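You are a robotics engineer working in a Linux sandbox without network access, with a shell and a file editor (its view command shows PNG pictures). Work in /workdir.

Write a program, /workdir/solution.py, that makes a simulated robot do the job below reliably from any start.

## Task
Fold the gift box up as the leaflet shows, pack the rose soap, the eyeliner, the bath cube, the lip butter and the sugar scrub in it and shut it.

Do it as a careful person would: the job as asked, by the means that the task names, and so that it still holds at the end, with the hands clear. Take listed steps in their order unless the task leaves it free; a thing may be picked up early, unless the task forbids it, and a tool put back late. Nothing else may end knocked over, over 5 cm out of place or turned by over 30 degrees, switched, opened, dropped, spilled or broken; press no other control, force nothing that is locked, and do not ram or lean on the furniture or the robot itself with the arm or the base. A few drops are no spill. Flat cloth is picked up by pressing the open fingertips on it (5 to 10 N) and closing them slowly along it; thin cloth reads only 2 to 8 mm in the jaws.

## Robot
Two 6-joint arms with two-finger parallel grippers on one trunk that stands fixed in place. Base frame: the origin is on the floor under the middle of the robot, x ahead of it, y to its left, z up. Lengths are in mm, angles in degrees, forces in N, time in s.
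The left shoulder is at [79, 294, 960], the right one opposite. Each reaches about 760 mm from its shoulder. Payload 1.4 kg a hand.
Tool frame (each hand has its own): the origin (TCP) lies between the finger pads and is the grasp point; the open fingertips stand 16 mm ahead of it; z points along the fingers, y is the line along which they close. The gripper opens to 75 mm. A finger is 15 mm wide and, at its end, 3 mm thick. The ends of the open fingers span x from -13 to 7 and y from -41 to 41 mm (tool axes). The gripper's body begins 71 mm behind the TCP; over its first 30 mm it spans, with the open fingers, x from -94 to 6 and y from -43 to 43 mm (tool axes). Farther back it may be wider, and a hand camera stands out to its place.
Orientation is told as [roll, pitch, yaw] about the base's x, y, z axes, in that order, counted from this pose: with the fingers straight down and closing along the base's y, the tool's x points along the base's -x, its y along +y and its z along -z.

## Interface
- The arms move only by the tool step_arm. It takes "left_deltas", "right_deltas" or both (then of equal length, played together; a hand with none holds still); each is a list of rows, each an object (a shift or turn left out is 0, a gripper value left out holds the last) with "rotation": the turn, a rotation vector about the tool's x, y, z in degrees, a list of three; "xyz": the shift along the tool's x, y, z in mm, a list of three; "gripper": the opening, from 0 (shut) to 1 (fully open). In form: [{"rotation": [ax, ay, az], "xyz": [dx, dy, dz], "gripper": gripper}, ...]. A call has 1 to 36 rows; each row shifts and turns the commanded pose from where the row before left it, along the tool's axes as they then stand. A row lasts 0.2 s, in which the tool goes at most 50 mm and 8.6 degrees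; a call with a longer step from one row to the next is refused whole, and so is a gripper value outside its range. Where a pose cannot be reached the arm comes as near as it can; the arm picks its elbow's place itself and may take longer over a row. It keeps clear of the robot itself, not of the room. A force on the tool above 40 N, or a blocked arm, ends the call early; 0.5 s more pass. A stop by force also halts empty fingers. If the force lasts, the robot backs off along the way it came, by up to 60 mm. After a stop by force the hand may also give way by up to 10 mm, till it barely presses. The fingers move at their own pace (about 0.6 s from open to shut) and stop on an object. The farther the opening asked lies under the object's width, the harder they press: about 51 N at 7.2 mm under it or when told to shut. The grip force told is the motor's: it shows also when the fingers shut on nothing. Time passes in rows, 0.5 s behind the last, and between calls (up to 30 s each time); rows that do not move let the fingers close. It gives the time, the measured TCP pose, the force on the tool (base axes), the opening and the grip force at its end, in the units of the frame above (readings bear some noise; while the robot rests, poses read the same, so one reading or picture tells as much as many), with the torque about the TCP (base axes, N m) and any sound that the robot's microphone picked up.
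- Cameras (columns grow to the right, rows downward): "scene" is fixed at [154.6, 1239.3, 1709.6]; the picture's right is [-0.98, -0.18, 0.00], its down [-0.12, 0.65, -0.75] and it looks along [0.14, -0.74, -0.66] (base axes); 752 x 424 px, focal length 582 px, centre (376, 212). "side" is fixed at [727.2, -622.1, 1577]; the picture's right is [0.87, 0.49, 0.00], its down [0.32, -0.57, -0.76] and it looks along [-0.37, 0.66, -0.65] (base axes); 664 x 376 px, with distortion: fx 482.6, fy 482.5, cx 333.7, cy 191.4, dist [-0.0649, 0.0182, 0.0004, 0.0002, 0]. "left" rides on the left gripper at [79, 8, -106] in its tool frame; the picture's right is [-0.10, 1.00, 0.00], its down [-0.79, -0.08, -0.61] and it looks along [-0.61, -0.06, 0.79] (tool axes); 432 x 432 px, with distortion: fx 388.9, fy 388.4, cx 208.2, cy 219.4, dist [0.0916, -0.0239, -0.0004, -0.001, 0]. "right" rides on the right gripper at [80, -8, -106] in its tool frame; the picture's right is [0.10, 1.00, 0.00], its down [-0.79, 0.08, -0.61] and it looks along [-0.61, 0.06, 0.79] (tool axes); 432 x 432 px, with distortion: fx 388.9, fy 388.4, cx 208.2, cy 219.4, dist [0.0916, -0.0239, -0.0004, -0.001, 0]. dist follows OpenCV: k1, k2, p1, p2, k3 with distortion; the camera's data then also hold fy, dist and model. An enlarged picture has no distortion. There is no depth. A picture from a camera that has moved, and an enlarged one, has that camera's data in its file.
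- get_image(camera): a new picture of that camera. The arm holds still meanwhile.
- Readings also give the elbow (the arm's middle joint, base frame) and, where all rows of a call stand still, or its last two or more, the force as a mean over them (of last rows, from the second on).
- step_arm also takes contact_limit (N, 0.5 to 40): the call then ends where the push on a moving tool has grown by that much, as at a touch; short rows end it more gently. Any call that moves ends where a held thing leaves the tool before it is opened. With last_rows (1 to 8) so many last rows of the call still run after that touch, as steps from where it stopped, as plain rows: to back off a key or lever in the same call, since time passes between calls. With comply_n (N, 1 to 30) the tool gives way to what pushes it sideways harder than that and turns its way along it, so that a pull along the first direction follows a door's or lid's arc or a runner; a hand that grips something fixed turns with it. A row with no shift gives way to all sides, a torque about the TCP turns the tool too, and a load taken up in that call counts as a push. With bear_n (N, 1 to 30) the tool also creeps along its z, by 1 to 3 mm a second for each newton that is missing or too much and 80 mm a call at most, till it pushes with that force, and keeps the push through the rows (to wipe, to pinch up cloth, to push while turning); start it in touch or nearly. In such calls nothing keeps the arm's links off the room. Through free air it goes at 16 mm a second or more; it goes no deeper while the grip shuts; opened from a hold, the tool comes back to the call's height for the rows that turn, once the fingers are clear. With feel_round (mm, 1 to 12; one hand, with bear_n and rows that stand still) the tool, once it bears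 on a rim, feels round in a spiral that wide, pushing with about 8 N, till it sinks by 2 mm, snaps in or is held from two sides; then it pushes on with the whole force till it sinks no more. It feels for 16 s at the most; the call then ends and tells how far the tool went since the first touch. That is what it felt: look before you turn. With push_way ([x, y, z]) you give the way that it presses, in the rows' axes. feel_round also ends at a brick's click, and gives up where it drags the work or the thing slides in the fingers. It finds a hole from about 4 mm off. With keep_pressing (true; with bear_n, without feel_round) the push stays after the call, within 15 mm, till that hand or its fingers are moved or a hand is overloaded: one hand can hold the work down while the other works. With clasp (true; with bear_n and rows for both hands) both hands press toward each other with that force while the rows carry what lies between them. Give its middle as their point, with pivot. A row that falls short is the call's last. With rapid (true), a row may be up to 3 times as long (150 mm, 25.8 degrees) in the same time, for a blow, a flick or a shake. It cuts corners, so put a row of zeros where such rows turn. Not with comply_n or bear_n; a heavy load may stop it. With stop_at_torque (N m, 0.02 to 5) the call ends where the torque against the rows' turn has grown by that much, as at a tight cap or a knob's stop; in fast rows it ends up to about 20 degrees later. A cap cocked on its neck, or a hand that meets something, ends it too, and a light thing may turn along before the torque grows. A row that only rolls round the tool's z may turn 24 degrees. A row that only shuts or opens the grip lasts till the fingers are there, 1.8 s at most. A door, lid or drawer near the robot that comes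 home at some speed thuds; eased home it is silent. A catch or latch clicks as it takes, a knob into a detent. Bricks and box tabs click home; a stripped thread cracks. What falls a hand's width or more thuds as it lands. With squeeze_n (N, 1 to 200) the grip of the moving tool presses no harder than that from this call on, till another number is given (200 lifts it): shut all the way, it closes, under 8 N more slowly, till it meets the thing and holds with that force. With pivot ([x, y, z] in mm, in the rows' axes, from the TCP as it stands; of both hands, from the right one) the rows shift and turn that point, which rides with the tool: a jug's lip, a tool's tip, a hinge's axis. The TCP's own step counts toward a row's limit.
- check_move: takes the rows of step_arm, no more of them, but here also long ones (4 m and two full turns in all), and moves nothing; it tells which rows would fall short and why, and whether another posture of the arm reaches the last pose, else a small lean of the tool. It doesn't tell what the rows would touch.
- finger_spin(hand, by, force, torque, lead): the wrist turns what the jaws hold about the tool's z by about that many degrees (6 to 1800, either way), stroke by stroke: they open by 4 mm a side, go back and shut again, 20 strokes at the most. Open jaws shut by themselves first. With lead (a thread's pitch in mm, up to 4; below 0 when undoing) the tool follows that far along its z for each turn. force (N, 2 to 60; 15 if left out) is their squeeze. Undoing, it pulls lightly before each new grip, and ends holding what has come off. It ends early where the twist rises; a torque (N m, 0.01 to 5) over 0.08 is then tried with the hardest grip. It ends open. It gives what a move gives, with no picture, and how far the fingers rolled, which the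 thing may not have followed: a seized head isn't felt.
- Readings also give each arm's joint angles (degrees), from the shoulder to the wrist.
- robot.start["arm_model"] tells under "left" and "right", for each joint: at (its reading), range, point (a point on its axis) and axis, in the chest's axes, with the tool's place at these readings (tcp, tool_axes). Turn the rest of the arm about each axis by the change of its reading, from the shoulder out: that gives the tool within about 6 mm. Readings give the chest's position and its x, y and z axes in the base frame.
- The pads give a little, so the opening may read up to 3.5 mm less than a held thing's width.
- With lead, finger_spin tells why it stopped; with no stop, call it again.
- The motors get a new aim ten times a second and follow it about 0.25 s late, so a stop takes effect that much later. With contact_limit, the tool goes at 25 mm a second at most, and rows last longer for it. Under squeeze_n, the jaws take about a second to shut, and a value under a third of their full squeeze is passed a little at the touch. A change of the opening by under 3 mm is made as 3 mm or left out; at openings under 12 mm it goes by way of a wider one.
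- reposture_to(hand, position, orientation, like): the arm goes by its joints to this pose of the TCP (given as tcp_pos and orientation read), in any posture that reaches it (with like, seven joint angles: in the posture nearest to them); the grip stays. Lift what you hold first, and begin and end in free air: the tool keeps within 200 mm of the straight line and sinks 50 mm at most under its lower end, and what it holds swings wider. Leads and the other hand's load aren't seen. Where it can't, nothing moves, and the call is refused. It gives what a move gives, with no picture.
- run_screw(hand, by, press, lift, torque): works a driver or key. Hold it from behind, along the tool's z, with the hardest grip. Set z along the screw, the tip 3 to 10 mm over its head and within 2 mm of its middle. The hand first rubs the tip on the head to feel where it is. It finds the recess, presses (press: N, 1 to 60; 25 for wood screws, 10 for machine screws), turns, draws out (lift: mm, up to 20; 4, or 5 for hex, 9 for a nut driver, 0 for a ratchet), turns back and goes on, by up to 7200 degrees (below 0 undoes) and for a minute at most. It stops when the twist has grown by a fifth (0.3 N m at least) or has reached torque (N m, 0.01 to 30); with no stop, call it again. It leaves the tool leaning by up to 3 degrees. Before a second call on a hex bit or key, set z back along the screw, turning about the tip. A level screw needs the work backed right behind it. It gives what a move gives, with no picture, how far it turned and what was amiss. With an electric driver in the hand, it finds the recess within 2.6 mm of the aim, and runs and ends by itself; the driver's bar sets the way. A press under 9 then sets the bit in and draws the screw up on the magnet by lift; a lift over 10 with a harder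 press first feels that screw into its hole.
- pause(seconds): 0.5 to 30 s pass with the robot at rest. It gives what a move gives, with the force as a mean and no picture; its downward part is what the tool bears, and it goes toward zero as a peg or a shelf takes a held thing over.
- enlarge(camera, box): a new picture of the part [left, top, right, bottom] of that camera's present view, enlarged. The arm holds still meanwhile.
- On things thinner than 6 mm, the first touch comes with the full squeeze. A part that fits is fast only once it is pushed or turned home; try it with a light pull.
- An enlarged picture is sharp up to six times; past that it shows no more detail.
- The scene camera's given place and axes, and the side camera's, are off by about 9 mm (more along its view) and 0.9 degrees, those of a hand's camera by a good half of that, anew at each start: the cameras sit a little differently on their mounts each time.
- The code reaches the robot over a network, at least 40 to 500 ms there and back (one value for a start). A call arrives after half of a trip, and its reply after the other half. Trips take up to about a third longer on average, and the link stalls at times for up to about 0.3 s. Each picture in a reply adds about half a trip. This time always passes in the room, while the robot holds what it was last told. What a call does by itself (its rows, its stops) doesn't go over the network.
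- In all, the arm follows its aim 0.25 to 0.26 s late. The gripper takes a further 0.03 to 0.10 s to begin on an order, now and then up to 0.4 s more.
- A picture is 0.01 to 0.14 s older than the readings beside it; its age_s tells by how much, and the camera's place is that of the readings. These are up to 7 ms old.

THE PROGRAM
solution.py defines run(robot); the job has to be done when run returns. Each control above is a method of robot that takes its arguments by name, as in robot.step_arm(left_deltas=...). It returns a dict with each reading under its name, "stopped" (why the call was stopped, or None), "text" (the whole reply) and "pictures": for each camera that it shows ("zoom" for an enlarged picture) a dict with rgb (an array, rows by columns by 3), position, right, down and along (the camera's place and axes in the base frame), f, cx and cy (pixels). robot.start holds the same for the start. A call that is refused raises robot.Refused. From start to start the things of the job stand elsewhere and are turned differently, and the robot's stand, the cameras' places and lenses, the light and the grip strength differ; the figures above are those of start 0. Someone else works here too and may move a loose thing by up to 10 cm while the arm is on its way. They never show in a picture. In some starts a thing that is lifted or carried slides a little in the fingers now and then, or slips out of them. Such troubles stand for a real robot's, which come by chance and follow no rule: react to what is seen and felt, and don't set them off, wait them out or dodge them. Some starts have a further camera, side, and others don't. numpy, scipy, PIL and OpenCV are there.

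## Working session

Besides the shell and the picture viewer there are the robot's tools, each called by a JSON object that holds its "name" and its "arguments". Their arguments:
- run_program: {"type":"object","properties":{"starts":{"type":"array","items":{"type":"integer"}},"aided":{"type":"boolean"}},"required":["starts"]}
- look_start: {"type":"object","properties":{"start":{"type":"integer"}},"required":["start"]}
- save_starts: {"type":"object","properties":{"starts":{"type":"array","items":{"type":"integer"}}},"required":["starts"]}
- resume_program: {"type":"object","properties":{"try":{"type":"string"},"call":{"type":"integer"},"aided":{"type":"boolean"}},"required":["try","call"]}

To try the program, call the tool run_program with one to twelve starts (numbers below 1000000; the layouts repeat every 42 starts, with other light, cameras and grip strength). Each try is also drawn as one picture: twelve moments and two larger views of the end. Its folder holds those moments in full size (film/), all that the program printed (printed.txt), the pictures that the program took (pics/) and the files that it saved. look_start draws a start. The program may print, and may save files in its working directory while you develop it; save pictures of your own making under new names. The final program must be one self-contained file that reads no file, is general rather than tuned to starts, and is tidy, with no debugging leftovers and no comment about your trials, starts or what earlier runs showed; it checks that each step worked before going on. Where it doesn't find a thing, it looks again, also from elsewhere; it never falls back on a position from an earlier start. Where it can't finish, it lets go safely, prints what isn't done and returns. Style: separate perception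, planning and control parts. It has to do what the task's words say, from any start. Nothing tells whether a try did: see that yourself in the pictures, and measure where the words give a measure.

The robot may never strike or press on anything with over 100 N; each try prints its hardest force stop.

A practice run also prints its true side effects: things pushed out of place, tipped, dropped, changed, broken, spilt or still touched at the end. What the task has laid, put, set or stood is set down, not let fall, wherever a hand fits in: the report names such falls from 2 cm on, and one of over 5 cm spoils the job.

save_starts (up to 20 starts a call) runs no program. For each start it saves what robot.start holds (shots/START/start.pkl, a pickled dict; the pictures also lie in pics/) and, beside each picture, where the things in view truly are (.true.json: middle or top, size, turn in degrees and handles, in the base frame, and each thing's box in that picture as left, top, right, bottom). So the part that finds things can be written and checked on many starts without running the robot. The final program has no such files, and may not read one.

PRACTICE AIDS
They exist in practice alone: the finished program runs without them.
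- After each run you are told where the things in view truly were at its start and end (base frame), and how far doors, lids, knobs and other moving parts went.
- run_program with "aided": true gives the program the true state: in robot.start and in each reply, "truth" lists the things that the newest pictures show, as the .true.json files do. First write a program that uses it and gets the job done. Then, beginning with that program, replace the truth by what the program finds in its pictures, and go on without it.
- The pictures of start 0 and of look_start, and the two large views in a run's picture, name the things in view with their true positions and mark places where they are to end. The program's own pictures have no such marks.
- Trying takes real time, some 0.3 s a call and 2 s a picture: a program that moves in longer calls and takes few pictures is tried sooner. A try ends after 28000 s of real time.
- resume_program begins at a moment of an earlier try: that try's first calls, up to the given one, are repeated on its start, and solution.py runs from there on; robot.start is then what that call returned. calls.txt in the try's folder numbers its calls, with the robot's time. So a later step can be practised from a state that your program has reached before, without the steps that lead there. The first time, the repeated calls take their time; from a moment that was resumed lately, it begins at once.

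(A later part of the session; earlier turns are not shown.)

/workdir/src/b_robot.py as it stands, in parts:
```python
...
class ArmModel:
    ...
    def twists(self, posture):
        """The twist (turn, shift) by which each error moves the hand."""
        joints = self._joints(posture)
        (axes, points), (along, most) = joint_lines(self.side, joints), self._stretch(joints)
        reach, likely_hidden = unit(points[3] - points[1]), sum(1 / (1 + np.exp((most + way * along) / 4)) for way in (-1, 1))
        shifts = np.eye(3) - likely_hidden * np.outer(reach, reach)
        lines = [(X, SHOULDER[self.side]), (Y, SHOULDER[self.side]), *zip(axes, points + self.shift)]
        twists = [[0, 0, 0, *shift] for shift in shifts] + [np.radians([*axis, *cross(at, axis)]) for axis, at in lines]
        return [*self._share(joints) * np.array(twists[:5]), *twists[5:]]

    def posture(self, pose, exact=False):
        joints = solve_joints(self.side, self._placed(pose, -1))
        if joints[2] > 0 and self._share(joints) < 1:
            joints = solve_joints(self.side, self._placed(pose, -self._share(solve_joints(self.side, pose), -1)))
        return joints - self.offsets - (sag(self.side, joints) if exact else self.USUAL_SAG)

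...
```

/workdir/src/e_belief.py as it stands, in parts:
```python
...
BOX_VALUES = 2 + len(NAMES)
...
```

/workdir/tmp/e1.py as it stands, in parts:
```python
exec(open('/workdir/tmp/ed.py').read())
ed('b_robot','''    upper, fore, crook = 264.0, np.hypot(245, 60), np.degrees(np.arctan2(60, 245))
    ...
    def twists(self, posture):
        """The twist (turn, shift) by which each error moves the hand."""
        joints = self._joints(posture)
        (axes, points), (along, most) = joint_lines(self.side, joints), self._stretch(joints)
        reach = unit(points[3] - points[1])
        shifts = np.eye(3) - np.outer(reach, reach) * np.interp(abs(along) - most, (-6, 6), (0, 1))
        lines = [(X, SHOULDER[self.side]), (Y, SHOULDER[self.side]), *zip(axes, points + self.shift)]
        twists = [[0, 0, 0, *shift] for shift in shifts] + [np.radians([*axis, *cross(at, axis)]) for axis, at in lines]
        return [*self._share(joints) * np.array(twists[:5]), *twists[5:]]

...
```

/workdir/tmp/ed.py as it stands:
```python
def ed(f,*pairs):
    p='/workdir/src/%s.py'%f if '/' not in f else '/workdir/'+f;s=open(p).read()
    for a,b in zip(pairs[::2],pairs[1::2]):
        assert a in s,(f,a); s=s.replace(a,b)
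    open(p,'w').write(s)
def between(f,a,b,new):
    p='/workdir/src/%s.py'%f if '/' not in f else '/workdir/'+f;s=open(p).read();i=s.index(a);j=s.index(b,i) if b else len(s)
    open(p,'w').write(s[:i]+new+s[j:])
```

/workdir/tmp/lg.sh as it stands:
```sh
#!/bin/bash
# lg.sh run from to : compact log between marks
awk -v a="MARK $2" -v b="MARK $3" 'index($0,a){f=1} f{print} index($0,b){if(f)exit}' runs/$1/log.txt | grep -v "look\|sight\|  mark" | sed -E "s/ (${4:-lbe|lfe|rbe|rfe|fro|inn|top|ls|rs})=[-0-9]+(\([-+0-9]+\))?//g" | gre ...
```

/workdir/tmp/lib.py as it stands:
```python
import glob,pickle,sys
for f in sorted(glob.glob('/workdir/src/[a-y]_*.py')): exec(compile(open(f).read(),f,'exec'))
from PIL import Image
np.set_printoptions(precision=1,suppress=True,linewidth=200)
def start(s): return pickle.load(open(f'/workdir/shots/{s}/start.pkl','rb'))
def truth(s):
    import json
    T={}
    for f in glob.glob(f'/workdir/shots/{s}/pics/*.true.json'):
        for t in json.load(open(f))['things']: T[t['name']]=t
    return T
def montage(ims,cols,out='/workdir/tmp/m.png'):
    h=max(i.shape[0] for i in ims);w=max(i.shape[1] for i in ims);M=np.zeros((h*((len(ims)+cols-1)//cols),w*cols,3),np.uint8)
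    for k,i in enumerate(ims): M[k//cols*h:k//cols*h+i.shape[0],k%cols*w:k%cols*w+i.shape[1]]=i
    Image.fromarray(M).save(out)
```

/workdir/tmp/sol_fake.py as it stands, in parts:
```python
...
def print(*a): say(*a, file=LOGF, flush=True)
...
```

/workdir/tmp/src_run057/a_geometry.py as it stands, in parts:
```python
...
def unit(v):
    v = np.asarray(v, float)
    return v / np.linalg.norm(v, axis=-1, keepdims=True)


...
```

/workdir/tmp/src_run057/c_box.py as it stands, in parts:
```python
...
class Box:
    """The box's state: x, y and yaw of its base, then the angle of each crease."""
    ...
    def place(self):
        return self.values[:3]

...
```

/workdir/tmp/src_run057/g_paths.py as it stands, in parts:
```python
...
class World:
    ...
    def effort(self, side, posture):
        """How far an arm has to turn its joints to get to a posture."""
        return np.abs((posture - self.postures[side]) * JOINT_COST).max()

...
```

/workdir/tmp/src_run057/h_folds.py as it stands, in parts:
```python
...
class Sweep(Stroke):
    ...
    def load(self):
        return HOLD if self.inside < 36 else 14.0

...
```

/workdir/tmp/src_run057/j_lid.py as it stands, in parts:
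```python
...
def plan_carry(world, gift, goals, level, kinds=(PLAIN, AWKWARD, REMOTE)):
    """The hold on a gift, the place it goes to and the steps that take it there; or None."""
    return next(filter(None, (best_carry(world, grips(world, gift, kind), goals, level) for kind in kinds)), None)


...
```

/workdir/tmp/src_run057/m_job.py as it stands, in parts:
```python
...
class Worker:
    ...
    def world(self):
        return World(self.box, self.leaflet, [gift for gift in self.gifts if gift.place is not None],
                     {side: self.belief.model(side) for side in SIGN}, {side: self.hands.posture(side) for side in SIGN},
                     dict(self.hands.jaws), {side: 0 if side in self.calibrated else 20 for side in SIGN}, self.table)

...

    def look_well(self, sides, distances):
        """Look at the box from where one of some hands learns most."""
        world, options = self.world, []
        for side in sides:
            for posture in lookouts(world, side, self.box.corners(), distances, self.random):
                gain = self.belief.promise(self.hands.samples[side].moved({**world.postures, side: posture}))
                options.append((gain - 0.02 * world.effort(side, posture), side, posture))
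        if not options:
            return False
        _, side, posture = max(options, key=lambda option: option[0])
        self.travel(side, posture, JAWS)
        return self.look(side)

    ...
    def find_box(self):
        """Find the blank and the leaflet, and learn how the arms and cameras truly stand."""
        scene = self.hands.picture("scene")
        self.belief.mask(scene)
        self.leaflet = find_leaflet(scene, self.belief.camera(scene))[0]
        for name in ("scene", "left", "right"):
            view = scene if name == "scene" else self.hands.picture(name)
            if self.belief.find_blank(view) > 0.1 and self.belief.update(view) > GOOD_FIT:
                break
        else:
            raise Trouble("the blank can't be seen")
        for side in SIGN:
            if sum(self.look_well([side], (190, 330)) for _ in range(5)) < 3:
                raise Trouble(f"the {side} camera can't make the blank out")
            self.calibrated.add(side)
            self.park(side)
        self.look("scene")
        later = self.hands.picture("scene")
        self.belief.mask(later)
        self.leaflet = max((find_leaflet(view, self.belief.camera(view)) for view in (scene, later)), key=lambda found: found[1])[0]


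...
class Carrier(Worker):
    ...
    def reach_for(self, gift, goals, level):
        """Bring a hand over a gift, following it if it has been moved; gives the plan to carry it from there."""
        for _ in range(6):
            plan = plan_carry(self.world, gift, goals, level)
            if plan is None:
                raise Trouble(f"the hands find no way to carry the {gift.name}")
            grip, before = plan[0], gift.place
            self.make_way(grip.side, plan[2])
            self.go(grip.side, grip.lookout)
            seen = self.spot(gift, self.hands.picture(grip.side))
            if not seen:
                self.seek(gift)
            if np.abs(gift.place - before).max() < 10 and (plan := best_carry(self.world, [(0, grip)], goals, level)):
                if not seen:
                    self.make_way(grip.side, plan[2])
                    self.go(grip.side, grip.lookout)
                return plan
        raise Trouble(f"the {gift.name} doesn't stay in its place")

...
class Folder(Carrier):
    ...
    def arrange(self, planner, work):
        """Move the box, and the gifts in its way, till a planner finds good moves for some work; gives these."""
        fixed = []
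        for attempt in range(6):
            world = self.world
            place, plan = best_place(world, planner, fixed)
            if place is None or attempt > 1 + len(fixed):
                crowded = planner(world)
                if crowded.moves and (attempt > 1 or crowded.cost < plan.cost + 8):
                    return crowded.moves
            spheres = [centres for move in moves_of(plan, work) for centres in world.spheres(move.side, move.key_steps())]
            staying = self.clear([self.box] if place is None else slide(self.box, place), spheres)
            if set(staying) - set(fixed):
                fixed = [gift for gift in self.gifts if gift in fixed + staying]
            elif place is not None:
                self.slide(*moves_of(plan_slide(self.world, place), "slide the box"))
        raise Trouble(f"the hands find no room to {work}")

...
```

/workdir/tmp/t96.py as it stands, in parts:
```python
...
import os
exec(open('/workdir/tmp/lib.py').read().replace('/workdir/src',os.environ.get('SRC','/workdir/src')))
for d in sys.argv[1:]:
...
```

```bash
cd /workdir && python3 - <<'E'
exec(open('/workdir/tmp/ed.py').read())
ed('b_robot','''        reach, likely_hidden = unit(points[3] - points[1]), sum(1 / (1 + np.exp((most + way * along) / 4)) for way in (-1, 1))
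        shifts = np.eye(3) - likely_hidden * np.outer(reach, reach)
''','''        reach = unit(points[3] - points[1])
        shifts = np.eye(3) - np.outer(reach, reach) * np.interp(abs(along) - most, (-5, 5), (0, 1))
''')
ed('m_job','''    def look_well(self, sides, distances):
        """Look at the box from where one of some hands learns most."""''','''    def look_well(self, sides, distances, stretched=False):
        """Look at the box from where one of some hands learns most, if need be with a nearly stretched arm."""''',
'''options.append((gain - 0.02 * world.effort(side, posture), side, posture))''','''options.append((gain - 0.02 * world.effort(side, posture) - stretched * posture[2], side, posture))''',
'''            if sum(self.look_well([side], (190, 330)) for _ in range(5)) < 3:''','''            if sum(self.look_well([side], (190, 330), stretched=look == 5) for look in range(6)) < 3:''',
'''        for _ in range(6):
            plan = plan_carry(self.world, gift, goals, level)''','''        for attempt in range(6):
            plan = plan_carry(self.world, gift, goals, level)''',
'''.max() < 10 and (plan :=''','''.max() < 10 + 6 * attempt and (plan :=''')
E
bash tmp/lg.sh 057_start74 fold_sides fold_ears | cut -c1-210 | head -150
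```

```text
MARK fold_sides 169 t316 wall469 cpu17 415,190,-25
PLAN 169 0s Pry inn a1 in3 top45 lean0 K1.5
  insist #175 t327 l [ -12.1 -167.1    3.7] tilt-2.2 F [ 1 -4 21] w58.9/43 g10 | 414,189,-25
  insist #176 t331 l [ -13.5 -157.8   24.4] tilt44.4 F [ 0 -7 18] w51.2/43 g11 | 415,193,-25
  insist #177 t334 l [ -12.6 -169.8   76.8] tilt-2.7 F [-2  2  1] w74.9/75 g0 | 415,194,-25
SEEN n2 413,192,-24
PLAN 180 1s r at [   0 -119    3] z [ 0.  0. -1.] x [-1.   0.1  0. ] c0 | l at [-106  117   11] z [ 0.3 -0.2 -0.9] x [ 0.3 -0.9  0.3] c4
  insist #186 t352 r [  -1.8 -121.7    4.5] tilt0.3 F [-1 -1 26] w0.0/0 g35 | 415,194,-25
  insist #189 t359 l [-61.5  48.1  12. ] tilt1.0 F [2 1 0] w0.0/0 g39 | 415,194,-25
  insist #191 t363 l [-40.4  87.3  15. ] tilt-1.5 F [-3 -1  0] w0.0/0 g38 | 415,194,-25
  insist #192 t365 l [-44.3  84.9  84.8] tilt-1.3 F [ 1  0 -3] w0.0/0 g38 | 415,194,-25
  insist #193 t367 r [  -2.1 -120.9   72.4] tilt0.7 F [-3 -2  0] w0.0/0 g36 | 415,194,-25
SEEN n2 412,192,-24
PLAN 196 1s r at [   0 -120    3] z [ 0.  0. -1.] x [-0.8  0.6  0. ] c0 | l at [118 114  12] z [ 0.1 -0.1 -1. ] x [-1.   0.2 -0.1] c20
  insist #203 t379 r [   0.6 -122.6    4.2] tilt-0.2 F [ 1  0 25] w0.0/0 g35 | 415,194,-25
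  insist #208 t388 l [71.1 84.7 28.4] tilt7.4 F [4 6 5] w0.0/0 g39 | 411,194,-24
  insist #210 t392 l [65.7 99.2 25.7] tilt1.9 F [ 1 -1  5] w0.0/0 g38 | 411,194,-24
  insist #211 t394 l [66.9 98.8 98.1] tilt1.8 F [ 2  0 -1] w0.0/0 g38 | 411,194,-24
  insist #212 t396 r [  -5.7 -122.7   78.5] tilt0.2 F [ 1  2 -1] w0.0/0 g35 | 411,194,-24
SEEN n2 409,192,-23
PLAN 215 1s r at [   0 -119    3] z [ 0.  0. -1.] x [-0.8  0.6  0. ] c0 | l at [117 118  12] z [ 0.2  0.  -1. ] x [-1.  -0.2 -0.2] c21
  insist #221 t407 r [  -1.1 -118.7    4.8] tilt0.1 F [-1  0 24] w0.0/0 g35 | 411,194,-24
  insist #225 t414 l [75.7 64.4 21.7] tilt0.4 F [ 3 -1  3] w0.0/0 g38 | 407,193,-22
  insist #227 t418 l [65.6 93.6 21.3] tilt-0.7 F [1 0 4] w0.0/0 g39 | 407,193,-22
  insist #228 t420 l [66.1 94.7 89. ] tilt-1.1 F [ 0  0 -2] w0.0/0 g38 | 407,193,-22
  insist #229 t422 r [  -0.9 -123.6   75.8] tilt0.9 F [-1  0 -1] w0.0/0 g36 | 407,193,-22
SEEN n2 404,191,-21
PLAN 232 1s r at [   0 -120    3] z [ 0.  0. -1.] x [-0.8  0.6  0. ] c0 | l at [111 121  12] z [ 0.1  0.  -1. ] x [-1.  -0.2 -0.1] c18
  insist #236 t431 r [  -0.8 -119.6    4.6] tilt0.1 F [-2 -1 25] w0.0/0 g37 | 407,193,-22
  insist #239 t437 l [72.3 64.2 23.4] tilt0.5 F [ 5 -1  2] w0.0/0 g39 | 404,193,-21
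  insist #241 t441 l [66.8 97.  23.7] tilt-0.3 F [2 0 4] w0.0/0 g38 | 404,193,-21
  insist #242 t443 l [65.1 96.  94.7] tilt-0.7 F [ 0  0 -1] w0.0/0 g39 | 404,193,-21
  insist #243 t445 r [  -3.1 -118.5   72. ] tilt0.8 F [-2 -1 -2] w0.0/0 g37 | 404,193,-21
SEEN n2 402,191,-20
PLAN 246 1s r at [   0 -119    3] z [ 0.  0. -1.] x [-0.8  0.6  0. ] c0 | l at [109 122  12] z [ 0.1  0.  -1. ] x [-1.  -0.2 -0.1] c18
  insist #253 t463 r [   0.7 -122.2    3.8] tilt-0.2 F [ 0  2 23] w0.0/0 g38 | 404,193,-21
  insist #256 t469 l [69.5 61.5 21.5] tilt-0.8 F [ 6 -1  2] w0.0/0 g38 | 400,193,-20
  insist #258 t473 l [65.9 95.6 22.6] tilt-0.5 F [ 2 -2  3] w0.0/0 g39 | 400,193,-20
  insist #259 t475 l [63.9 96.5 95.9] tilt-1.0 F [ 0 -1  0] w0.0/0 g39 | 400,193,-20
  insist #260 t477 r [   1.6 -124.2   73.3] tilt0.5 F [ 0  0 -2] w0.0/0 g38 | 400,193,-20
SEEN n2 398,191,-19
TROUBLE 263 the right back ear doesn't stay in
SEEN n2 398,191,-19
MARK find_gifts 283 t507 wall856 cpu29 400,193,-20
PLAN 283 1s r at [   0 -119    3] z [ 0.  0. -1.] x [-1.   0.2  0. ] c0 | l at [109 124  12] z [ 0.   0.1 -1. ] x [-0.9 -0.5 -0.1] c16
  insist #291 t518 r [  -1.4 -120.7    4.7] tilt0.0 F [ 0  1 25] w0.0/0 g34 | 400,193,-20
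  insist #294 t526 l [74.7 63.  22.8] tilt-1.4 F [6 0 2] w0.0/0 g38 | 393,190,-18 bac=-2
  insist #296 t530 l [63.2 88.  23.1] tilt-4.2 F [ 4 -3  3] w0.0/0 g38 | 391,192,-17 T1 bac=-2
  insist #297 t532 l [60.3 88.7 90.8] tilt-4.1 F [-1  0 -2] w0.0/0 g37 | 391,192,-17
  insist #298 t534 r [  -3.1 -125.    74.8] tilt1.0 F [-1 -1 -1] w0.0/0 g35 | 390,192,-17
SEEN n2 388,190,-16
PLAN 301 1s r at [   0 -120    3] z [ 0.  0. -1.] x [-1.   0.2  0. ] c0 | l at [104 126  11] z [-0.1  0.1 -1. ] x [-0.9 -0.5  0. ] c11
  insist #309 t546 r [   0.1 -123.4    3.4] tilt-0.1 F [ 1  1 26] w0.0/0 g34 | 390,192,-17
  insist #313 t554 l [88.3 87.9 31.8] tilt2.2 F [8 8 4] w0.0/0 g34 | 390,192,-17 T2 bac=-10
  insist #315 t558 l [73.7 99.1 24.4] tilt-1.8 F [ 2 -1  1] w0.0/0 g34 | 386,193,-16 T2 bac=-7
  insist #316 t560 l [75.  99.4 98.2] tilt-1.7 F [ 0  0 -3] w0.0/0 g34 | 386,193,-16
  insist #317 t562 r [  -4.  -127.    69.4] tilt0.4 F [ 1  0 -1] w0.0/0 g34 | 386,193,-16
SEEN n2 384,190,-15
PLAN 320 1s r at [   0 -120    3] z [ 0.  0. -1.] x [-1.   0.3  0. ] c0 | l at [101 126  12] z [-0.1  0.1 -1. ] x [-0.9 -0.5  0. ] c12
  insist #328 t574 r [  -0.1 -121.     4.9] tilt-0.1 F [ 0  1 23] w0.0/0 g34 | 386,193,-16
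  insist #331 t580 l [77.9 95.7 28.5] tilt4.2 F [ 7 13  6] w0.0/0 g38 | 380,185,-16 T2 bac=-8
  insist #333 t584 l [67.1 98.8 22.9] tilt-1.8 F [ 2 -1  1] w0.0/0 g39 | 380,185,-15 T2 bac=-9
  insist #334 t586 l [65.6 97.2 91.9] tilt-1.8 F [ 0  0 -2] w0.0/0 g39 | 380,185,-15
  insist #335 t588 r [  -5.7 -126.4   76.1] tilt1.9 F [ 3  4 -1] w0.0/0 g34 | 379,185,-15
SEEN n2 377,183,-15
PLAN 338 1s r at [   0 -120    3] z [ 0.  0. -1.] x [-1.   0.3  0. ] c0 | l at [ 99 127  11] z [-0.1 -0.  -1. ] x [-0.9 -0.5  0.1] c8
  insist #346 t601 r [  -0.4 -121.7    4. ] tilt-0.1 F [ 0  0 24] w0.0/0 g34 | 379,185,-15
  insist #349 t607 l [46.  73.5 16.8] tilt2.1 F [5 4 1] w0.0/0 g38 | 380,183,-16
  insist #351 t611 l [42.3 92.  15.9] tilt0.6 F [-1  1  1] w0.0/0 g39 | 380,183,-16
  insist #352 t613 l [40.6 93.6 87.3] tilt0.7 F [-2  0 -1] w0.0/0 g38 | 380,183,-16
  insist #353 t615 r [  -0.3 -124.7   75.9] tilt0.4 F [2 3 0] w0.0/0 g34 | 380,183,-16
SEEN n2 378,180,-16
PLAN 356 1s l at [  0 170   3] z [ 0.  0. -1.] x [-1.   0.2  0. ] c3 | r at [ 120 -115   10] z [ 0.1  0.2 -1. ] x [-0.9 -0.5 -0.2] c20
  insist #362 t626 l [  3.2 169.5   4.1] tilt0.2 F [ 1  2 24] w0.0/0 g35 | 380,183,-16
  insist #366 t634 r [ 52.3 -53.7  17. ] tilt0.3 F [-4 -5  2] w0.0/0 g34 | 380,183,-17
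  insist #368 t638 r [  29.5 -101.5   15.7] tilt-0.7 F [ 2  2 -1] w0.0/0 g34 | 380,183,-17
  insist #369 t640 r [ 28.  -99.8  87.6] tilt-0.6 F [ 0  0 -1] w0.0/0 g34 | 380,183,-17
  insist #370 t642 l [  4.9 172.5  78. ] tilt0.6 F [ 0  0 -1] w0.0/0 g35 | 380,183,-17
SEEN n2 379,181,-16
SLIDE [379.2 181.2 -16.2] [415. 135.   0.] ('right side',) l at [85 35 23] z [-0.2  0.  -1. ] x [0. 1. 0.] c1
  insist #377 t681 l [118.2  26.1  24.1] tilt-10.5 F [-6  3  1] w2.6/0 g17 | 416,139,-1
  insist #378 t683 l [123.   23.1  93.2] tilt-9.2 F [-5  2 -1] w28.5/29 g0 | 416,139,-1
SEEN n2 414,137,0
PLAN 381 26s l at [  0 170   3] z [ 0.  0. -1.] x [-0.  1.  0.] c3 | r at [-116 -118    8] z [ 0.1  0.1 -1. ] x [ 0.9 -0.5  0. ] c13
  insist #388 t700 l [ -2.1 169.6   3.4] tilt0.1 F [ 0  1 23] w0.0/0 g34 | 416,139,-1
  insist #392 t711 r [-50.8 -52.7  20.1] tilt0.6 F [-1 -2  1] w0.0/0 g36 | 416,139,-1
  insist #394 t715 r [ -39.7 -107.4   19.5] tilt-0.7 F [ 3  4 -2] w0.0/0 g36 | 416,139,-1
  insist #395 t717 r [ -43.2 -105.7   89.2] tilt-0.7 F [ 0  1 -2] w0.0/0 g36 | 416,139,-1
  insist #396 t719 l [ -8.  172.5  74.6] tilt0.8 F [-1  0 -1] w0.0/0 g34 | 416,139,-1
SEEN n2 415,138,0
MARK fold_ears 399 t723 wall1324 cpu67 416,139,-1
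```

```bash
cd /workdir && cat src/i_pairs.py
```

```text
# ======================================================================================
# Planning: folding with two hands
# ======================================================================================

@dataclass(frozen=True, eq=False)
class Move:
    """What one hand does: it comes from `hover` to the first of its steps; `work` names the panels it may touch.

    `boxes` holds the box's state at each step. The hand stays a while after `peak` steps, so that the crease sets.
    """
    side: str
    hover: Step
    steps: list
    work: tuple
    cost: float
    boxes: list = None
    peak: int = None

    def key_steps(self):
        return self.steps[:-1:max(len(self.steps) // 8, 1)] + [self.steps[-1], self.hover]

    def room(self, world):
        if not self.boxes:
            return world.room(self.side, self.key_steps(), self.work)
        room = replace(world, box=self.boxes[0]).room(self.side, [self.hover, self.steps[0]], self.work)
        for i in range(len(self.steps) - 1, 0, -4):
            if room > 0:
                room = min(room, replace(world, box=self.boxes[i]).room(self.side, [self.steps[i]], self.work))
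        return room


def feasible(world, moves, count):
    """The cheapest moves that an arm can make, with their cost and spheres."""
    found = []
    for move in sorted(moves, key=lambda move: move.cost):
        room = move.room(world)
        if room > 0:
            found.append((move.cost + 0.5 * max(12 - room, 0), move, world.spheres(move.side, move.key_steps())))
            if len(found) == count:
                break
    return found


def plan_one(world, moves):
    """The best of some moves while the other arm stays where it is."""
    plans = [Plan(cost + 0.03 * world.effort(move.side, world.posture(move.side, move.hover)), (move,))
             for cost, move, _ in feasible(world, moves, 10)]
    return min(plans, key=lambda plan: plan.cost, default=Plan())


def plan_pair(world, holds, moves):
    """The best pair of a hold for one hand and a move for the other."""
    best, pairs = Plan(), []
    for side in SIGN:
        if found := feasible(world.alone(side), [move for move in moves if move.side == side], 30):
            pairs += itertools.product(feasible(world.alone(OTHER[side]), [hold for hold in holds if hold.side != side], 200), found)
    for (hold_cost, hold, holding), (move_cost, move, moving) in sorted(pairs, key=lambda pair: pair[0][0] + pair[1][0]):
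        if hold_cost + move_cost >= best.cost:
            break
        room = min((between_arms(moving, centres) - RADII).min() for centres in holding[:-1])
        cost = hold_cost + move_cost + 0.5 * max(20 - room, 0)
        if room > 0 and cost < best.cost:
            best = Plan(cost, (hold, move))
    return best


def holds_on(box, side, spots, force):
    """Ways to press panels that lie on the table down with the shut fingers; a spot is panel, u, v and cost."""
    holds = []
    for (name, u, v, cost), yaw, lean in itertools.product(spots, range(0, 360, 30), (0, 15, -15, 28, -28)):
        step = fingertip_at(box.at(u, v, CARD), hand_axes(heading(yaw), 0, lean), -UP, force)
        hover = step.pressing(NO_FORCE).shifted(UP * HOVER)
        holds.append(Move(side, hover, [step], (name, "front", "top"), cost + 0.5 * abs(lean)))
    return holds


def ear_pushes(box, side, ear, peak):
    """Ways to push an ear round with the shut fingers.

    At first the fingertips lead and push low, or else the side wall would tip in and jam the ear on the card below.
    """
    signs = np.sign(PANELS[ear].hinge)
    angles = np.linspace(box[ear] - 24, peak, int((peak - box[ear]) / 12) + 4)
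    bent = [box.bent({ear: angle}) for angle in angles]
    touches = [(b.on(ear, *signs * [81.5 + 12, 83.2 + 44], -CARD / 2), b.rotations[INDEX[ear], :, 2]) for b in bent]
    touches = [(flat(point, max(point[2], TABLE_Z + 11)), toward) for point, toward in touches]
    outward, inward = signs[0] * box.axes[:, 0], -signs[1] * box.axes[:, 1]
    moves = []
    for yaw, lean, slant in itertools.product(range(-120, 121, 20), (0, 12, -12, 24), (0, 8, 16, -10)):
        upright = hand_axes(turn(UP * yaw) @ cross(inward, UP), 0, lean)
        slanted = [turn(cross(UP, outward) * slant * np.clip((100 - angle) / 70, 0, 1)) @ upright for angle in angles]
        early = max(finger_lead(axes, unit(flat(toward)), 38) for axes, (_, toward) in zip(slanted[1:5], touches[1:]))
        leads = [max(finger_lead(axes, toward, 38), 0) for axes, (_, toward) in zip(slanted, touches)]
        if max(leads) < 26:
            steps = [fingertip_at(point - toward * lead, axes, toward, 0.01 * max(angle, 0))
                     for (point, toward), lead, axes, angle in zip(touches, leads, slanted, angles)]
            cost = 0.2 * abs(lean) + 0.1 * abs(slant) + 0.4 * max(leads[5:], default=0) + max(early + 2, 0)
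            moves.append(Move(side, steps[0].shifted(UP * 60), steps, (ear,), cost))
    return moves


def plan_ear(world, ear):
    """One hand holds the blank down while the other pushes an ear in."""
    box, sign = world.box, np.sign(PANELS[ear].hinge[0])
    if "front" in ear:
        holds = holds_on(box, "left", [("base", -30 * sign, 40, 0), ("back", 0, 125, 0), ("lid", 0, 170, 3)], 22)
        holds += holds_on(box, "right", [("inner", -55 * sign, -175, 10), ("inner", -20 * sign, -185, 10)], 22)
    else:
        holds = holds_on(box, "right", [("front", u, -120, 0) for u in (0, -45, 45)], 22)
    return plan_pair(world, holds, [move for side in SIGN for move in ear_pushes(box, side, ear, 150)])


# Angles of the front wall, its top and the inner wall; how far out the finger bears on that; tilt and opening of the hand.
ROLL = ((50, 3, 20, 24, 42, 0), (70, 3, 20, 27, 30, 0), (86, 4, 22, 29, 15, 0), (89, 13, 38, 30, 10, 26), (87, 28, 42, 33, 8, 46),
        (85, 36, 56, 36, 5, 52), (85, 38, 75, 37, 0, 52), (86, 42, 92, 38, 0, 46), (88, 46, 106, 39, 0, 36), (89, 52, 116, 41, 0, 24),
        (90, 58, 120, 43, 0, 13))
FRONT_WALL = ("front", "top", "inner", "left front ear", "right front ear")
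CREASE = 120.0  # the moment at which a long crease yields, in N mm


def front_rolls(box, side):
    """Ways to raise the front wall and roll the inner wall over the ears.

    The shut fingers lift the flap and carry it up. Then the jaws open: the inner finger wipes the inner wall over and
    down, starting near its root so that the wall's top bends first, and the outer one comes down behind the wall.
    An inner wall that is bent already wouldn't carry the flap up, so then the jaws come open and the outer finger helps.
    """
    outward = -box.axes[:, 1]
    straight = box["top"] + box["inner"] < 45
    _, reach, height = box.local(box.on("inner", 0, -197.4 if straight else -168, -CARD / 2))
    if straight:
        reach, low = min(reach, -176), np.clip(height / 2 - 2, 4, 28)
        lead = (reach - 10, low, 45), (reach + 8, low, 45), (-168, 28, 48)
    else:
        low = max(height + 6, 38)
        lead = (reach - 40, low, 45), (reach, low, 45), (-81, 72, 45), (-57, 74, 45), (-47, 63, 22)
    keys = [(box.at(0, v, up), NO_FORCE, tilt, 0 if straight else 46) for v, up, tilt in lead]
    for front, top, inner, radius, tilt, opening in ROLL if straight else ROLL[7:]:
        bent = box.bent({"front": front, "top": top, "inner": inner})
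        slope = front + top + inner
        wipe = np.clip(abs(slope - 180) / 60, 0, 0.5)
        force = np.array([0, -wipe, 1]) * CREASE / (radius + 7) if opening else UP * CREASE / (radius + 60)
        keys.append((bent.on("inner", 0, -146.3 - radius, -CARD / 2 - 2.5 * max(sind(slope - tilt), 0)),
                     bent.rotations[INDEX["inner"]] @ force, tilt, opening))
    moves = []
    for u, lean, flip in itertools.product((-50, -42, -56), (22, 30, 14), (1, -1)):
        steps = []
        for point, force, tilt, opening in keys:
            contact = np.array([7 * np.sign(lean), -flip * opening / 2, 0])
            pose = Pose.placing(contact, point + u * box.axes[:, 0], hand_axes(outward, -tilt, lean, flip))
            steps.append(Step(pose, opening, force, contact))
        moves.append(Move(side, steps[0].shifted(UP * 45), steps + [replace(steps[-1], opening=0)], FRONT_WALL,
                          0.3 * abs(u + 50) + 0.8 * abs(lean - 22)))
    return moves


def ridge_presses(box, side):
    """Ways to press the far end of the rolled wall's top down with the shut fingers."""
    presses = []
    for u, yaw, lean, tilt in itertools.product((72, 64), range(0, 360, 15), (0, 12, -12, 24, -24), (0, 12, -12)):
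        step = Step(Pose(box.at(u, -80, 60), box.axes @ hand_axes(heading(yaw), tilt, lean)), 0)
        presses.append(Move(side, step.shifted(UP * 40), [step], FRONT_WALL + ("right side",),
                            0.4 * abs(lean) + 0.4 * abs(tilt) + 20 * abs(sind(yaw))))
    return presses


def plan_roll(world):
    """The left hand holds the floor down while the right one rolls the front wall, and then presses that wall home."""
    box = world.box
    world, rolled = (replace(world, box=box.bent(dict(zip(FRONT_WALL, angles)))) for angles in ((0, 0, 20), ROLL[-1][:3]))
    rolls, presses = [], ridge_presses(box, "left")
    for _, roll, _ in feasible(world.alone("right"), front_rolls(box, "right"), 4):
        pinch = roll.steps[-2]
        press = plan_one(rolled.with_arm("right", world.posture("right", pinch), pinch.opening), presses)
        if press.moves:
            rolls.append(replace(roll, cost=roll.cost + press.cost))
    spots = [("base", u, v, 0.1 * (v - 30) + 0.2 * (u + 45)) for u in (0, -25, -45) for v in (30, 48)]
    return plan_pair(world, holds_on(box, "left", spots, 26), rolls)
```

```bash
cd /workdir && cat > tmp/t98.py <<'E'
import glob,re,pickle,numpy as np,sys
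R=[]
for d in sorted(glob.glob('/workdir/runs/%s_*/dev.pkl'%sys.argv[1])):
    L=open(d[:-7]+'log.txt').read()
    if 'MARK fold_sides' not in L: continue
    L=L[L.index('MARK fold_sides'):];L=L[:L.index('MARK fold_ears')] if 'MARK fold_ears' in L else L
    M={c:pickle.loads(m) for c,m in pickle.load(open(d,'rb'))['marks'].items()}
    for m in re.finditer(r'PLAN (\d+) .*\| (.) at \[(.*?)\] z \[(.*?)\] x \[(.*?)\] c(\d+)',L):
        c=int(m[1]);p=np.array(m[3].split(),float);a=max(k for k in M if k<=c);b=min([k for k in M if k>c],default=None)
        if b: R.append((('left' if p[0]<0 else 'right'),('back' if p[1]>0 else 'front'),m[2],int(m[6]),d[14:25],c,m[4],m[5],M[a]['mean'],M[b]['mean']))
exec(open('/workdir/tmp/lib.py').read())
for lr,fb,h,cost,run,c,z,x,a,b in sorted(R,key=lambda r:r[:4]):
    A,B=Box(a[:BOX_VALUES]),Box(b[:BOX_VALUES]);e=f'{lr} {fb} ear';w=lr+' side'
    if cost>9 or B[e]<75 or abs(B[w]-A[w])>9 or np.abs(B.place-A.place).max()>5: print(lr[0]+fb[0],h,'c%d'%cost,run[:3],run[-2:],c,'z',z.replace(' ','').replace('0.',' .'),'x',x.replace(' ','').replace('0.',' .'),'ear %.0f>%.0f wall %.0f>%.0f'%(A[e],B[e],A[w],B[w]),A.place.astype(int),'mv%.0f'%np.abs(B.place-A.place).max())
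import collections;print(collections.Counter((r[0][0]+r[1][0]+r[2],r[3]//5*5) for r in R))
E
python3 tmp/t98.py "05[037]"
```

```text
lb l c5 050 75 205 z  .3 .-1. x  .6- .8 .2 ear -0>80 wall 84>71 [421 307  -4] mv0
lb l c11 057 67 181 z  . .-1. x  .3- .9 . ear -0>84 wall 84>76 [388 240   7] mv0
lb l c12 050 43 382 z  .3- .2- .9 x - .1-1. .2 ear -1>88 wall 80>77 [488 184  19] mv1
lb l c12 053 46 196 z  .3- .2- .9 x - .1-1. .2 ear -0>88 wall 84>81 [407 139  10] mv0
lb l c12 057 64 247 z  .1 .-1. x  .-1.- . ear 0>83 wall 85>79 [355 153   0] mv0
lb l c13 053 47 232 z  .1- .-1. x - .-1. . ear -1>90 wall 80>77 [371 146  -1] mv0
lb l c14 057 72 277 z  .3- .-1. x - .3- .9- .1 ear 4>17 wall 85>84 [430 104   9] mv17
lb l c16 050 68 227 z  .1- .2-1. x - .-1. .2 ear -0>86 wall 83>79 [436 254  24] mv1
lb l c18 057 60 326 z  . .-1. x  .-1. . ear 0>13 wall 85>85 [358 135   4] mv14
lb l c23 057 72 261 z - .2- .1-1. x  .8 .5- .2 ear 0>4 wall 85>85 [408 111  18] mv22
lf r c10 050 56 318 z  .1 .-1. x 1.- .2 .1 ear -1>87 wall 76>77 [415 175  -6] mv0
lf r c11 050 44 356 z  .1- .-1. x 1.- .2 .1 ear -1>85 wall 79>78 [436  93  -8] mv1
lf r c11 053 51 395 z  .1- .-1. x 1.- .2 .1 ear 0>87 wall 78>81 [436  95  -9] mv0
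lf r c12 057 63 313 z  .3- .-1. x  .8- .5 .2 ear 0>92 wall 76>84 [391 134   9] mv0
lf r c13 050 42 304 z  .1 .1-1. x  .9- .5 . ear -1>86 wall 72>72 [415 181   0] mv0
lf r c13 053 50 372 z  .1 .1-1. x  .9- .5 . ear 0>91 wall 77>81 [396 181   9] mv0
lf r c13 057 64 327 z  .1 .1-1. x  .9- .5 . ear -0>84 wall 79>80 [415 134   0] mv1
lf r c13 057 66 303 z  .1 .1-1. x  .9- .5 . ear -0>93 wall 77>81 [412 133   9] mv2
lf r c13 057 73 317 z  .1 .1-1. x  .9- .5 . ear -1>85 wall 76>76 [414 133   0] mv0
lf r c13 057 74 381 z  .1 .1-1. x  .9- .5 . ear -0>87 wall 76>74 [414 137   0] mv0
lf r c14 050 54 245 z  . .-1. x 1.- .2 . ear 0>93 wall 72>83 [395 178   0] mv1
lf r c15 050 53 303 z  . .-1. x 1.- .2 . ear -0>83 wall 78>81 [394 180   0] mv0
lf r c15 057 70 236 z  . .-1. x 1.- .2 . ear -1>55 wall 78>81 [401 113  -4] mv3
lf r c17 050 43 459 z  .6 .2- .8 x - .6- .5- .6 ear -1>86 wall 77>71 [459 183   0] mv1
lf r c17 053 48 248 z - . .1-1. x  .9- .5- .1 ear 1>90 wall 77>82 [393 135   0] mv0
lf r c17 053 57 286 z - . .1-1. x  .9- .5- .1 ear -0>92 wall 77>80 [394 136   0] mv0
lf r c17 053 61 285 z - .1 .-1. x 1.- .2- .1 ear -0>84 wall 78>77 [392 139  -1] mv0
lf r c17 057 62 246 z - . .1-1. x  .9- .5- .1 ear 0>90 wall 78>80 [392 133   0] mv0
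lf r c17 057 69 340 z - . .1-1. x  .9- .5- .1 ear -1>91 wall 78>83 [394 144   2] mv0
lf r c18 050 77 250 z - . .1-1. x  .9- .5- .1 ear 0>86 wall 79>78 [393 137   1] mv1
lf r c21 053 52 366 z - .2 .-1. x 1.- .2- .2 ear -0>83 wall 76>75 [399 183  -5] mv1
lf r c22 050 68 314 z - .2 .1-1. x  .8- .5- .2 ear 0>84 wall 79>77 [415 138 -19] mv1
lf r c22 050 79 338 z - .2 .1-1. x  .8- .5- .2 ear -1>83 wall 77>76 [417  93 -18] mv0
lf r c22 053 45 253 z - .2 .1-1. x  .8- .5- .2 ear -1>88 wall 78>79 [392 133   0] mv0
lf r c22 053 46 257 z - .2 .1-1. x  .8- .5- .2 ear -0>83 wall 80>78 [376  93   0] mv0
lf r c22 057 67 282 z - .2 .1-1. x  .8- .5- .2 ear -0>86 wall 77>76 [393 132   0] mv0
lf r c22 057 72 367 z - .2 .-1. x 1.- .2- .2 ear -0>86 wall 82>80 [393 134  -9] mv1
lf r c29 050 55 277 z - .3 .1- .9 x  .8- .5- .4 ear -0>85 wall 78>75 [391 184 -11] mv0
lf r c29 053 58 342 z - .3 .1- .9 x  .8- .5- .4 ear -0>92 wall 78>80 [379  93  -9] mv0
lf r c29 057 60 395 z - .3 .1- .9 x  .8- .5- .4 ear 0>86 wall 79>77 [372 122   0] mv0
lf r c30 053 47 284 z - .3 .1- .9 x  .8- .5- .4 ear -1>83 wall 77>74 [370 146  -2] mv0
lf r c30 053 49 338 z - .3 .1- .9 x  .8- .5- .4 ear -1>86 wall 77>74 [395 136 -19] mv0
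lf r c30 053 59 300 z - .3 .1- .9 x  .8- .5- .4 ear -1>92 wall 76>78 [377 138  -2] mv0
rb l c7 053 47 250 z - .1- .-1. x - .6- .8 .1 ear -1>80 wall 86>76 [371 145  -2] mv0
rb l c7 053 59 268 z - .1 .-1. x - .6- .8 .1 ear -1>82 wall 86>72 [377 138  -2] mv0
rb l c8 057 64 267 z - .1 .-1. x - .6- .8 .1 ear -9>80 wall 87>77 [355 153   0] mv0
rb l c8 057 74 338 z - .1- .-1. x - .9- .5 .1 ear 16>69 wall 85>83 [377 183 -15] mv3
rb l c10 050 43 402 z  . .-1. x - .3- .9 . ear -1>85 wall 87>77 [489 185  19] mv1
rb l c10 050 44 311 z  . .-1. x - .3- .9 . ear -0>82 wall 87>81 [440 137   0] mv1
rb l c10 050 75 239 z  . .-1. x - .3- .9 . ear 7>83 wall 86>78 [416 310  -1] mv0
rb l c10 053 52 332 z  . .-1. x - .6- .8 . ear 11>81 wall 86>73 [399 183  -5] mv0
rb l c10 053 58 264 z  . .-1. x - .3- .9 . ear -0>87 wall 87>76 [451 124   2] mv0
rb l c10 057 66 265 z  . .-1. x - .6- .8 . ear 11>81 wall 85>76 [361 112 -14] mv0
rb l c10 057 69 308 z - .1 .-1. x - .3- .9 . ear -14>85 wall 90>80 [394 144   2] mv1
rb l c10 057 72 312 z  . .-1. x - .3- .9 . ear -1>86 wall 87>79 [444  87   3] mv1
rb l c11 050 42 216 z - .1 .1-1. x - .9- .5 . ear 0>16 wall 85>85 [375 224   0] mv7
rb l c11 050 54 172 z  . .-1. x - .3- .9 . ear 0>85 wall 84>76 [384 328 -13] mv0
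rb l c11 050 55 228 z  . .-1. x - .6- .8 . ear 0>81 wall 85>77 [395 183 -10] mv1
rb l c11 053 49 297 z  .- .2-1. x - .-1. .2 ear 12>85 wall 86>79 [453 157  -1] mv0
rb l c11 057 73 230 z  . .-1. x - .3- .9 . ear -1>82 wall 85>79 [434 228   6] mv1
rb l c11 057 74 301 z - .1 .1-1. x - .9- .5 . ear 10>13 wall 86>86 [388 190 -16] mv4
rb l c12 053 45 216 z  . .-1. x - .6- .8 . ear -12>81 wall 89>81 [392 133   0] mv0
rb l c12 057 74 320 z - .1 .1-1. x - .9- .5 . ear 13>16 wall 86>85 [384 190 -15] mv7
rb l c15 050 79 268 z  . .1-1. x - .9- .5- .1 ear 7>11 wall 85>85 [420 221   0] mv9
rb l c15 057 66 247 z  . .1-1. x - .9- .5- .1 ear 0>11 wall 84>85 [376 115 -18] mv15
rb l c16 050 56 267 z  . .1-1. x - .9- .5- .1 ear 11>13 wall 87>86 [424 177  -8] mv9
rb l c16 050 79 248 z  . .1-1. x - .9- .5- .1 ear -0>7 wall 85>85 [425 227   0] mv5
rb l c16 057 74 283 z  . .1-1. x - .9- .5- .1 ear 9>10 wall 86>86 [398 191 -19] mv10
rb l c17 053 50 297 z  . .1-1. x - .9- .5- .1 ear -14>8 wall 90>89 [373 226  -8] mv11
rb l c18 057 74 232 z  .1 .-1. x -1.- .2- .1 ear 7>9 wall 86>85 [404 191 -21] mv3
rb l c18 057 74 246 z  .1 .-1. x -1.- .2- .1 ear 9>8 wall 85>86 [402 191 -20] mv4
rb l c19 057 63 264 z  .2- .-1. x - .6- .8- .1 ear -12>82 wall 88>78 [391 136   0] mv1
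rb l c20 050 56 250 z  .2 .1-1. x - .8- .5- .2 ear -1>11 wall 87>87 [434 178 -11] mv9
rb l c20 050 75 220 z  .2 .1-1. x - .8- .5- .2 ear 0>7 wall 86>86 [422 307  -4] mv6
rb l c20 053 49 278 z  .2 .1-1. x - .8- .5- .2 ear -1>12 wall 85>86 [464 166  -2] mv11
rb l c20 053 52 315 z  .2 .1-1. x - .8- .5- .2 ear -0>11 wall 85>86 [412 185  -9] mv13
rb l c20 057 74 196 z  .1- .1-1. x -1. .2- .1 ear -2>4 wall 85>86 [412 192 -24] mv3
rb l c21 057 74 215 z  .2 .-1. x -1.- .2- .2 ear 4>7 wall 86>86 [409 192 -23] mv4
rf l c10 053 50 334 z - .1- .2-1. x - .7 .7- . ear -13>86 wall 81>75 [362 223  -5] mv0
rf l c15 050 42 247 z - .- .2-1. x - .7 .7- .1 ear 0>88 wall 79>74 [369 217   0] mv1
rf l c15 050 75 257 z  .- .1-1. x - .9 .5- .1 ear -1>85 wall 78>74 [415 310  -1] mv1
rf l c20 050 56 303 z  .2- .1-1. x - .8 .5- .2 ear -1>84 wall 80>73 [416 175  -6] mv1
rf l c32 050 43 441 z  .4- .2- .9 x - .8 .5- .4 ear -0>87 wall 77>75 [460 182   0] mv1
rf r c10 050 44 338 z - .1 .2-1. x - .3 .9 .2 ear -0>89 wall 81>75 [436  93  -8] mv0
rf r c10 053 51 377 z - .1 .2-1. x - .3 .9 .2 ear -0>86 wall 81>78 [436  95  -9] mv0
rf r c11 053 47 269 z - .1 .2-1. x - .3 .9 .2 ear -1>87 wall 76>79 [371 145  -2] mv0
rf r c11 057 70 221 z - .1 .2-1. x - .3 .9 .2 ear 0>86 wall 79>77 [401 113  -4] mv0
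rf r c12 050 68 296 z  . .-1. x - .6 .8 . ear -8>81 wall 78>74 [416 139 -19] mv1
rf r c12 053 46 241 z  . .-1. x - .3 .9 . ear -2>91 wall 78>76 [376  93   0] mv0
rf r c12 053 59 284 z - .1 .2-1. x - .3 .9 .2 ear -0>88 wall 72>78 [377 139  -2] mv1
rf r c14 057 60 379 z - .1 .2-1. x - .3 .9 .2 ear -10>85 wall 79>77 [372 122   0] mv0
rf r c15 057 64 282 z - .1 .2-1. x - .3 .9 .2 ear -9>87 wall 77>77 [355 152   0] mv0
rf r c20 053 48 232 z  .1 .2-1. x - .4 .9 .1 ear -0>83 wall 76>74 [393 134   0] mv0
rf r c20 057 74 356 z  .1 .2-1. x - .9- .5- .2 ear -2>83 wall 83>79 [378 180 -16] mv0
rf r c21 050 77 233 z  .1 .2-1. x - .4 .9 .1 ear -1>85 wall 76>77 [394 137   0] mv1
rf r c21 053 45 234 z  .2 .-1. x - .3 .9- .1 ear -1>85 wall 81>79 [392 133   0] mv0
rf r c22 053 61 265 z  .1 .2-1. x - .4 .9 .1 ear -9>85 wall 80>78 [391 139  -1] mv0
rf r c29 053 57 271 z  .3 .1- .9 x - .8- .5- .4 ear -1>91 wall 79>85 [394 136   0] mv1
rf r c31 050 55 263 z  .4 .2- .9 x - .8- .5- .4 ear 0>89 wall 77>73 [395 183 -10] mv3
rf r c31 053 52 351 z  .4 .2- .9 x - .8- .5- .4 ear -0>93 wall 73>76 [399 183  -5] mv0
rf r c31 057 62 231 z  .4 .2- .9 x - .8- .5- .4 ear -13>86 wall 81>81 [392 132   0] mv1
rf r c31 057 69 324 z  .4 .2- .9 x - .8- .5- .4 ear -14>87 wall 80>81 [394 143   2] mv1
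Counter({('rbl', 5): 21, ('lbl', 5): 17, ('rbl', 10): 16, ('lbl', 0): 12, ('lfr', 10): 11, ('lfr', 15): 9, ('rbl', 15): 9, ('rfr', 10): 8, ('lfr', 20): 7, ('lbl', 10): 6, ('rfr', 5): 6, ('rbl', 20): 6, ('rfr', 20): 5, ('rfr', 30): 4, ('lfr', 25): 3, ('lfr', 5): 3, ('lfr', 30): 3, ('rfr', 0): 3, ('rfl', 15): 2, ('rfl', 5): 2, ('lbl', 15): 2, ('rfl', 30): 1, ('rfl', 20): 1, ('rfl', 10): 1, ('rfr', 25): 1, ('rfr', 15): 1, ('lbl', 20): 1})
```

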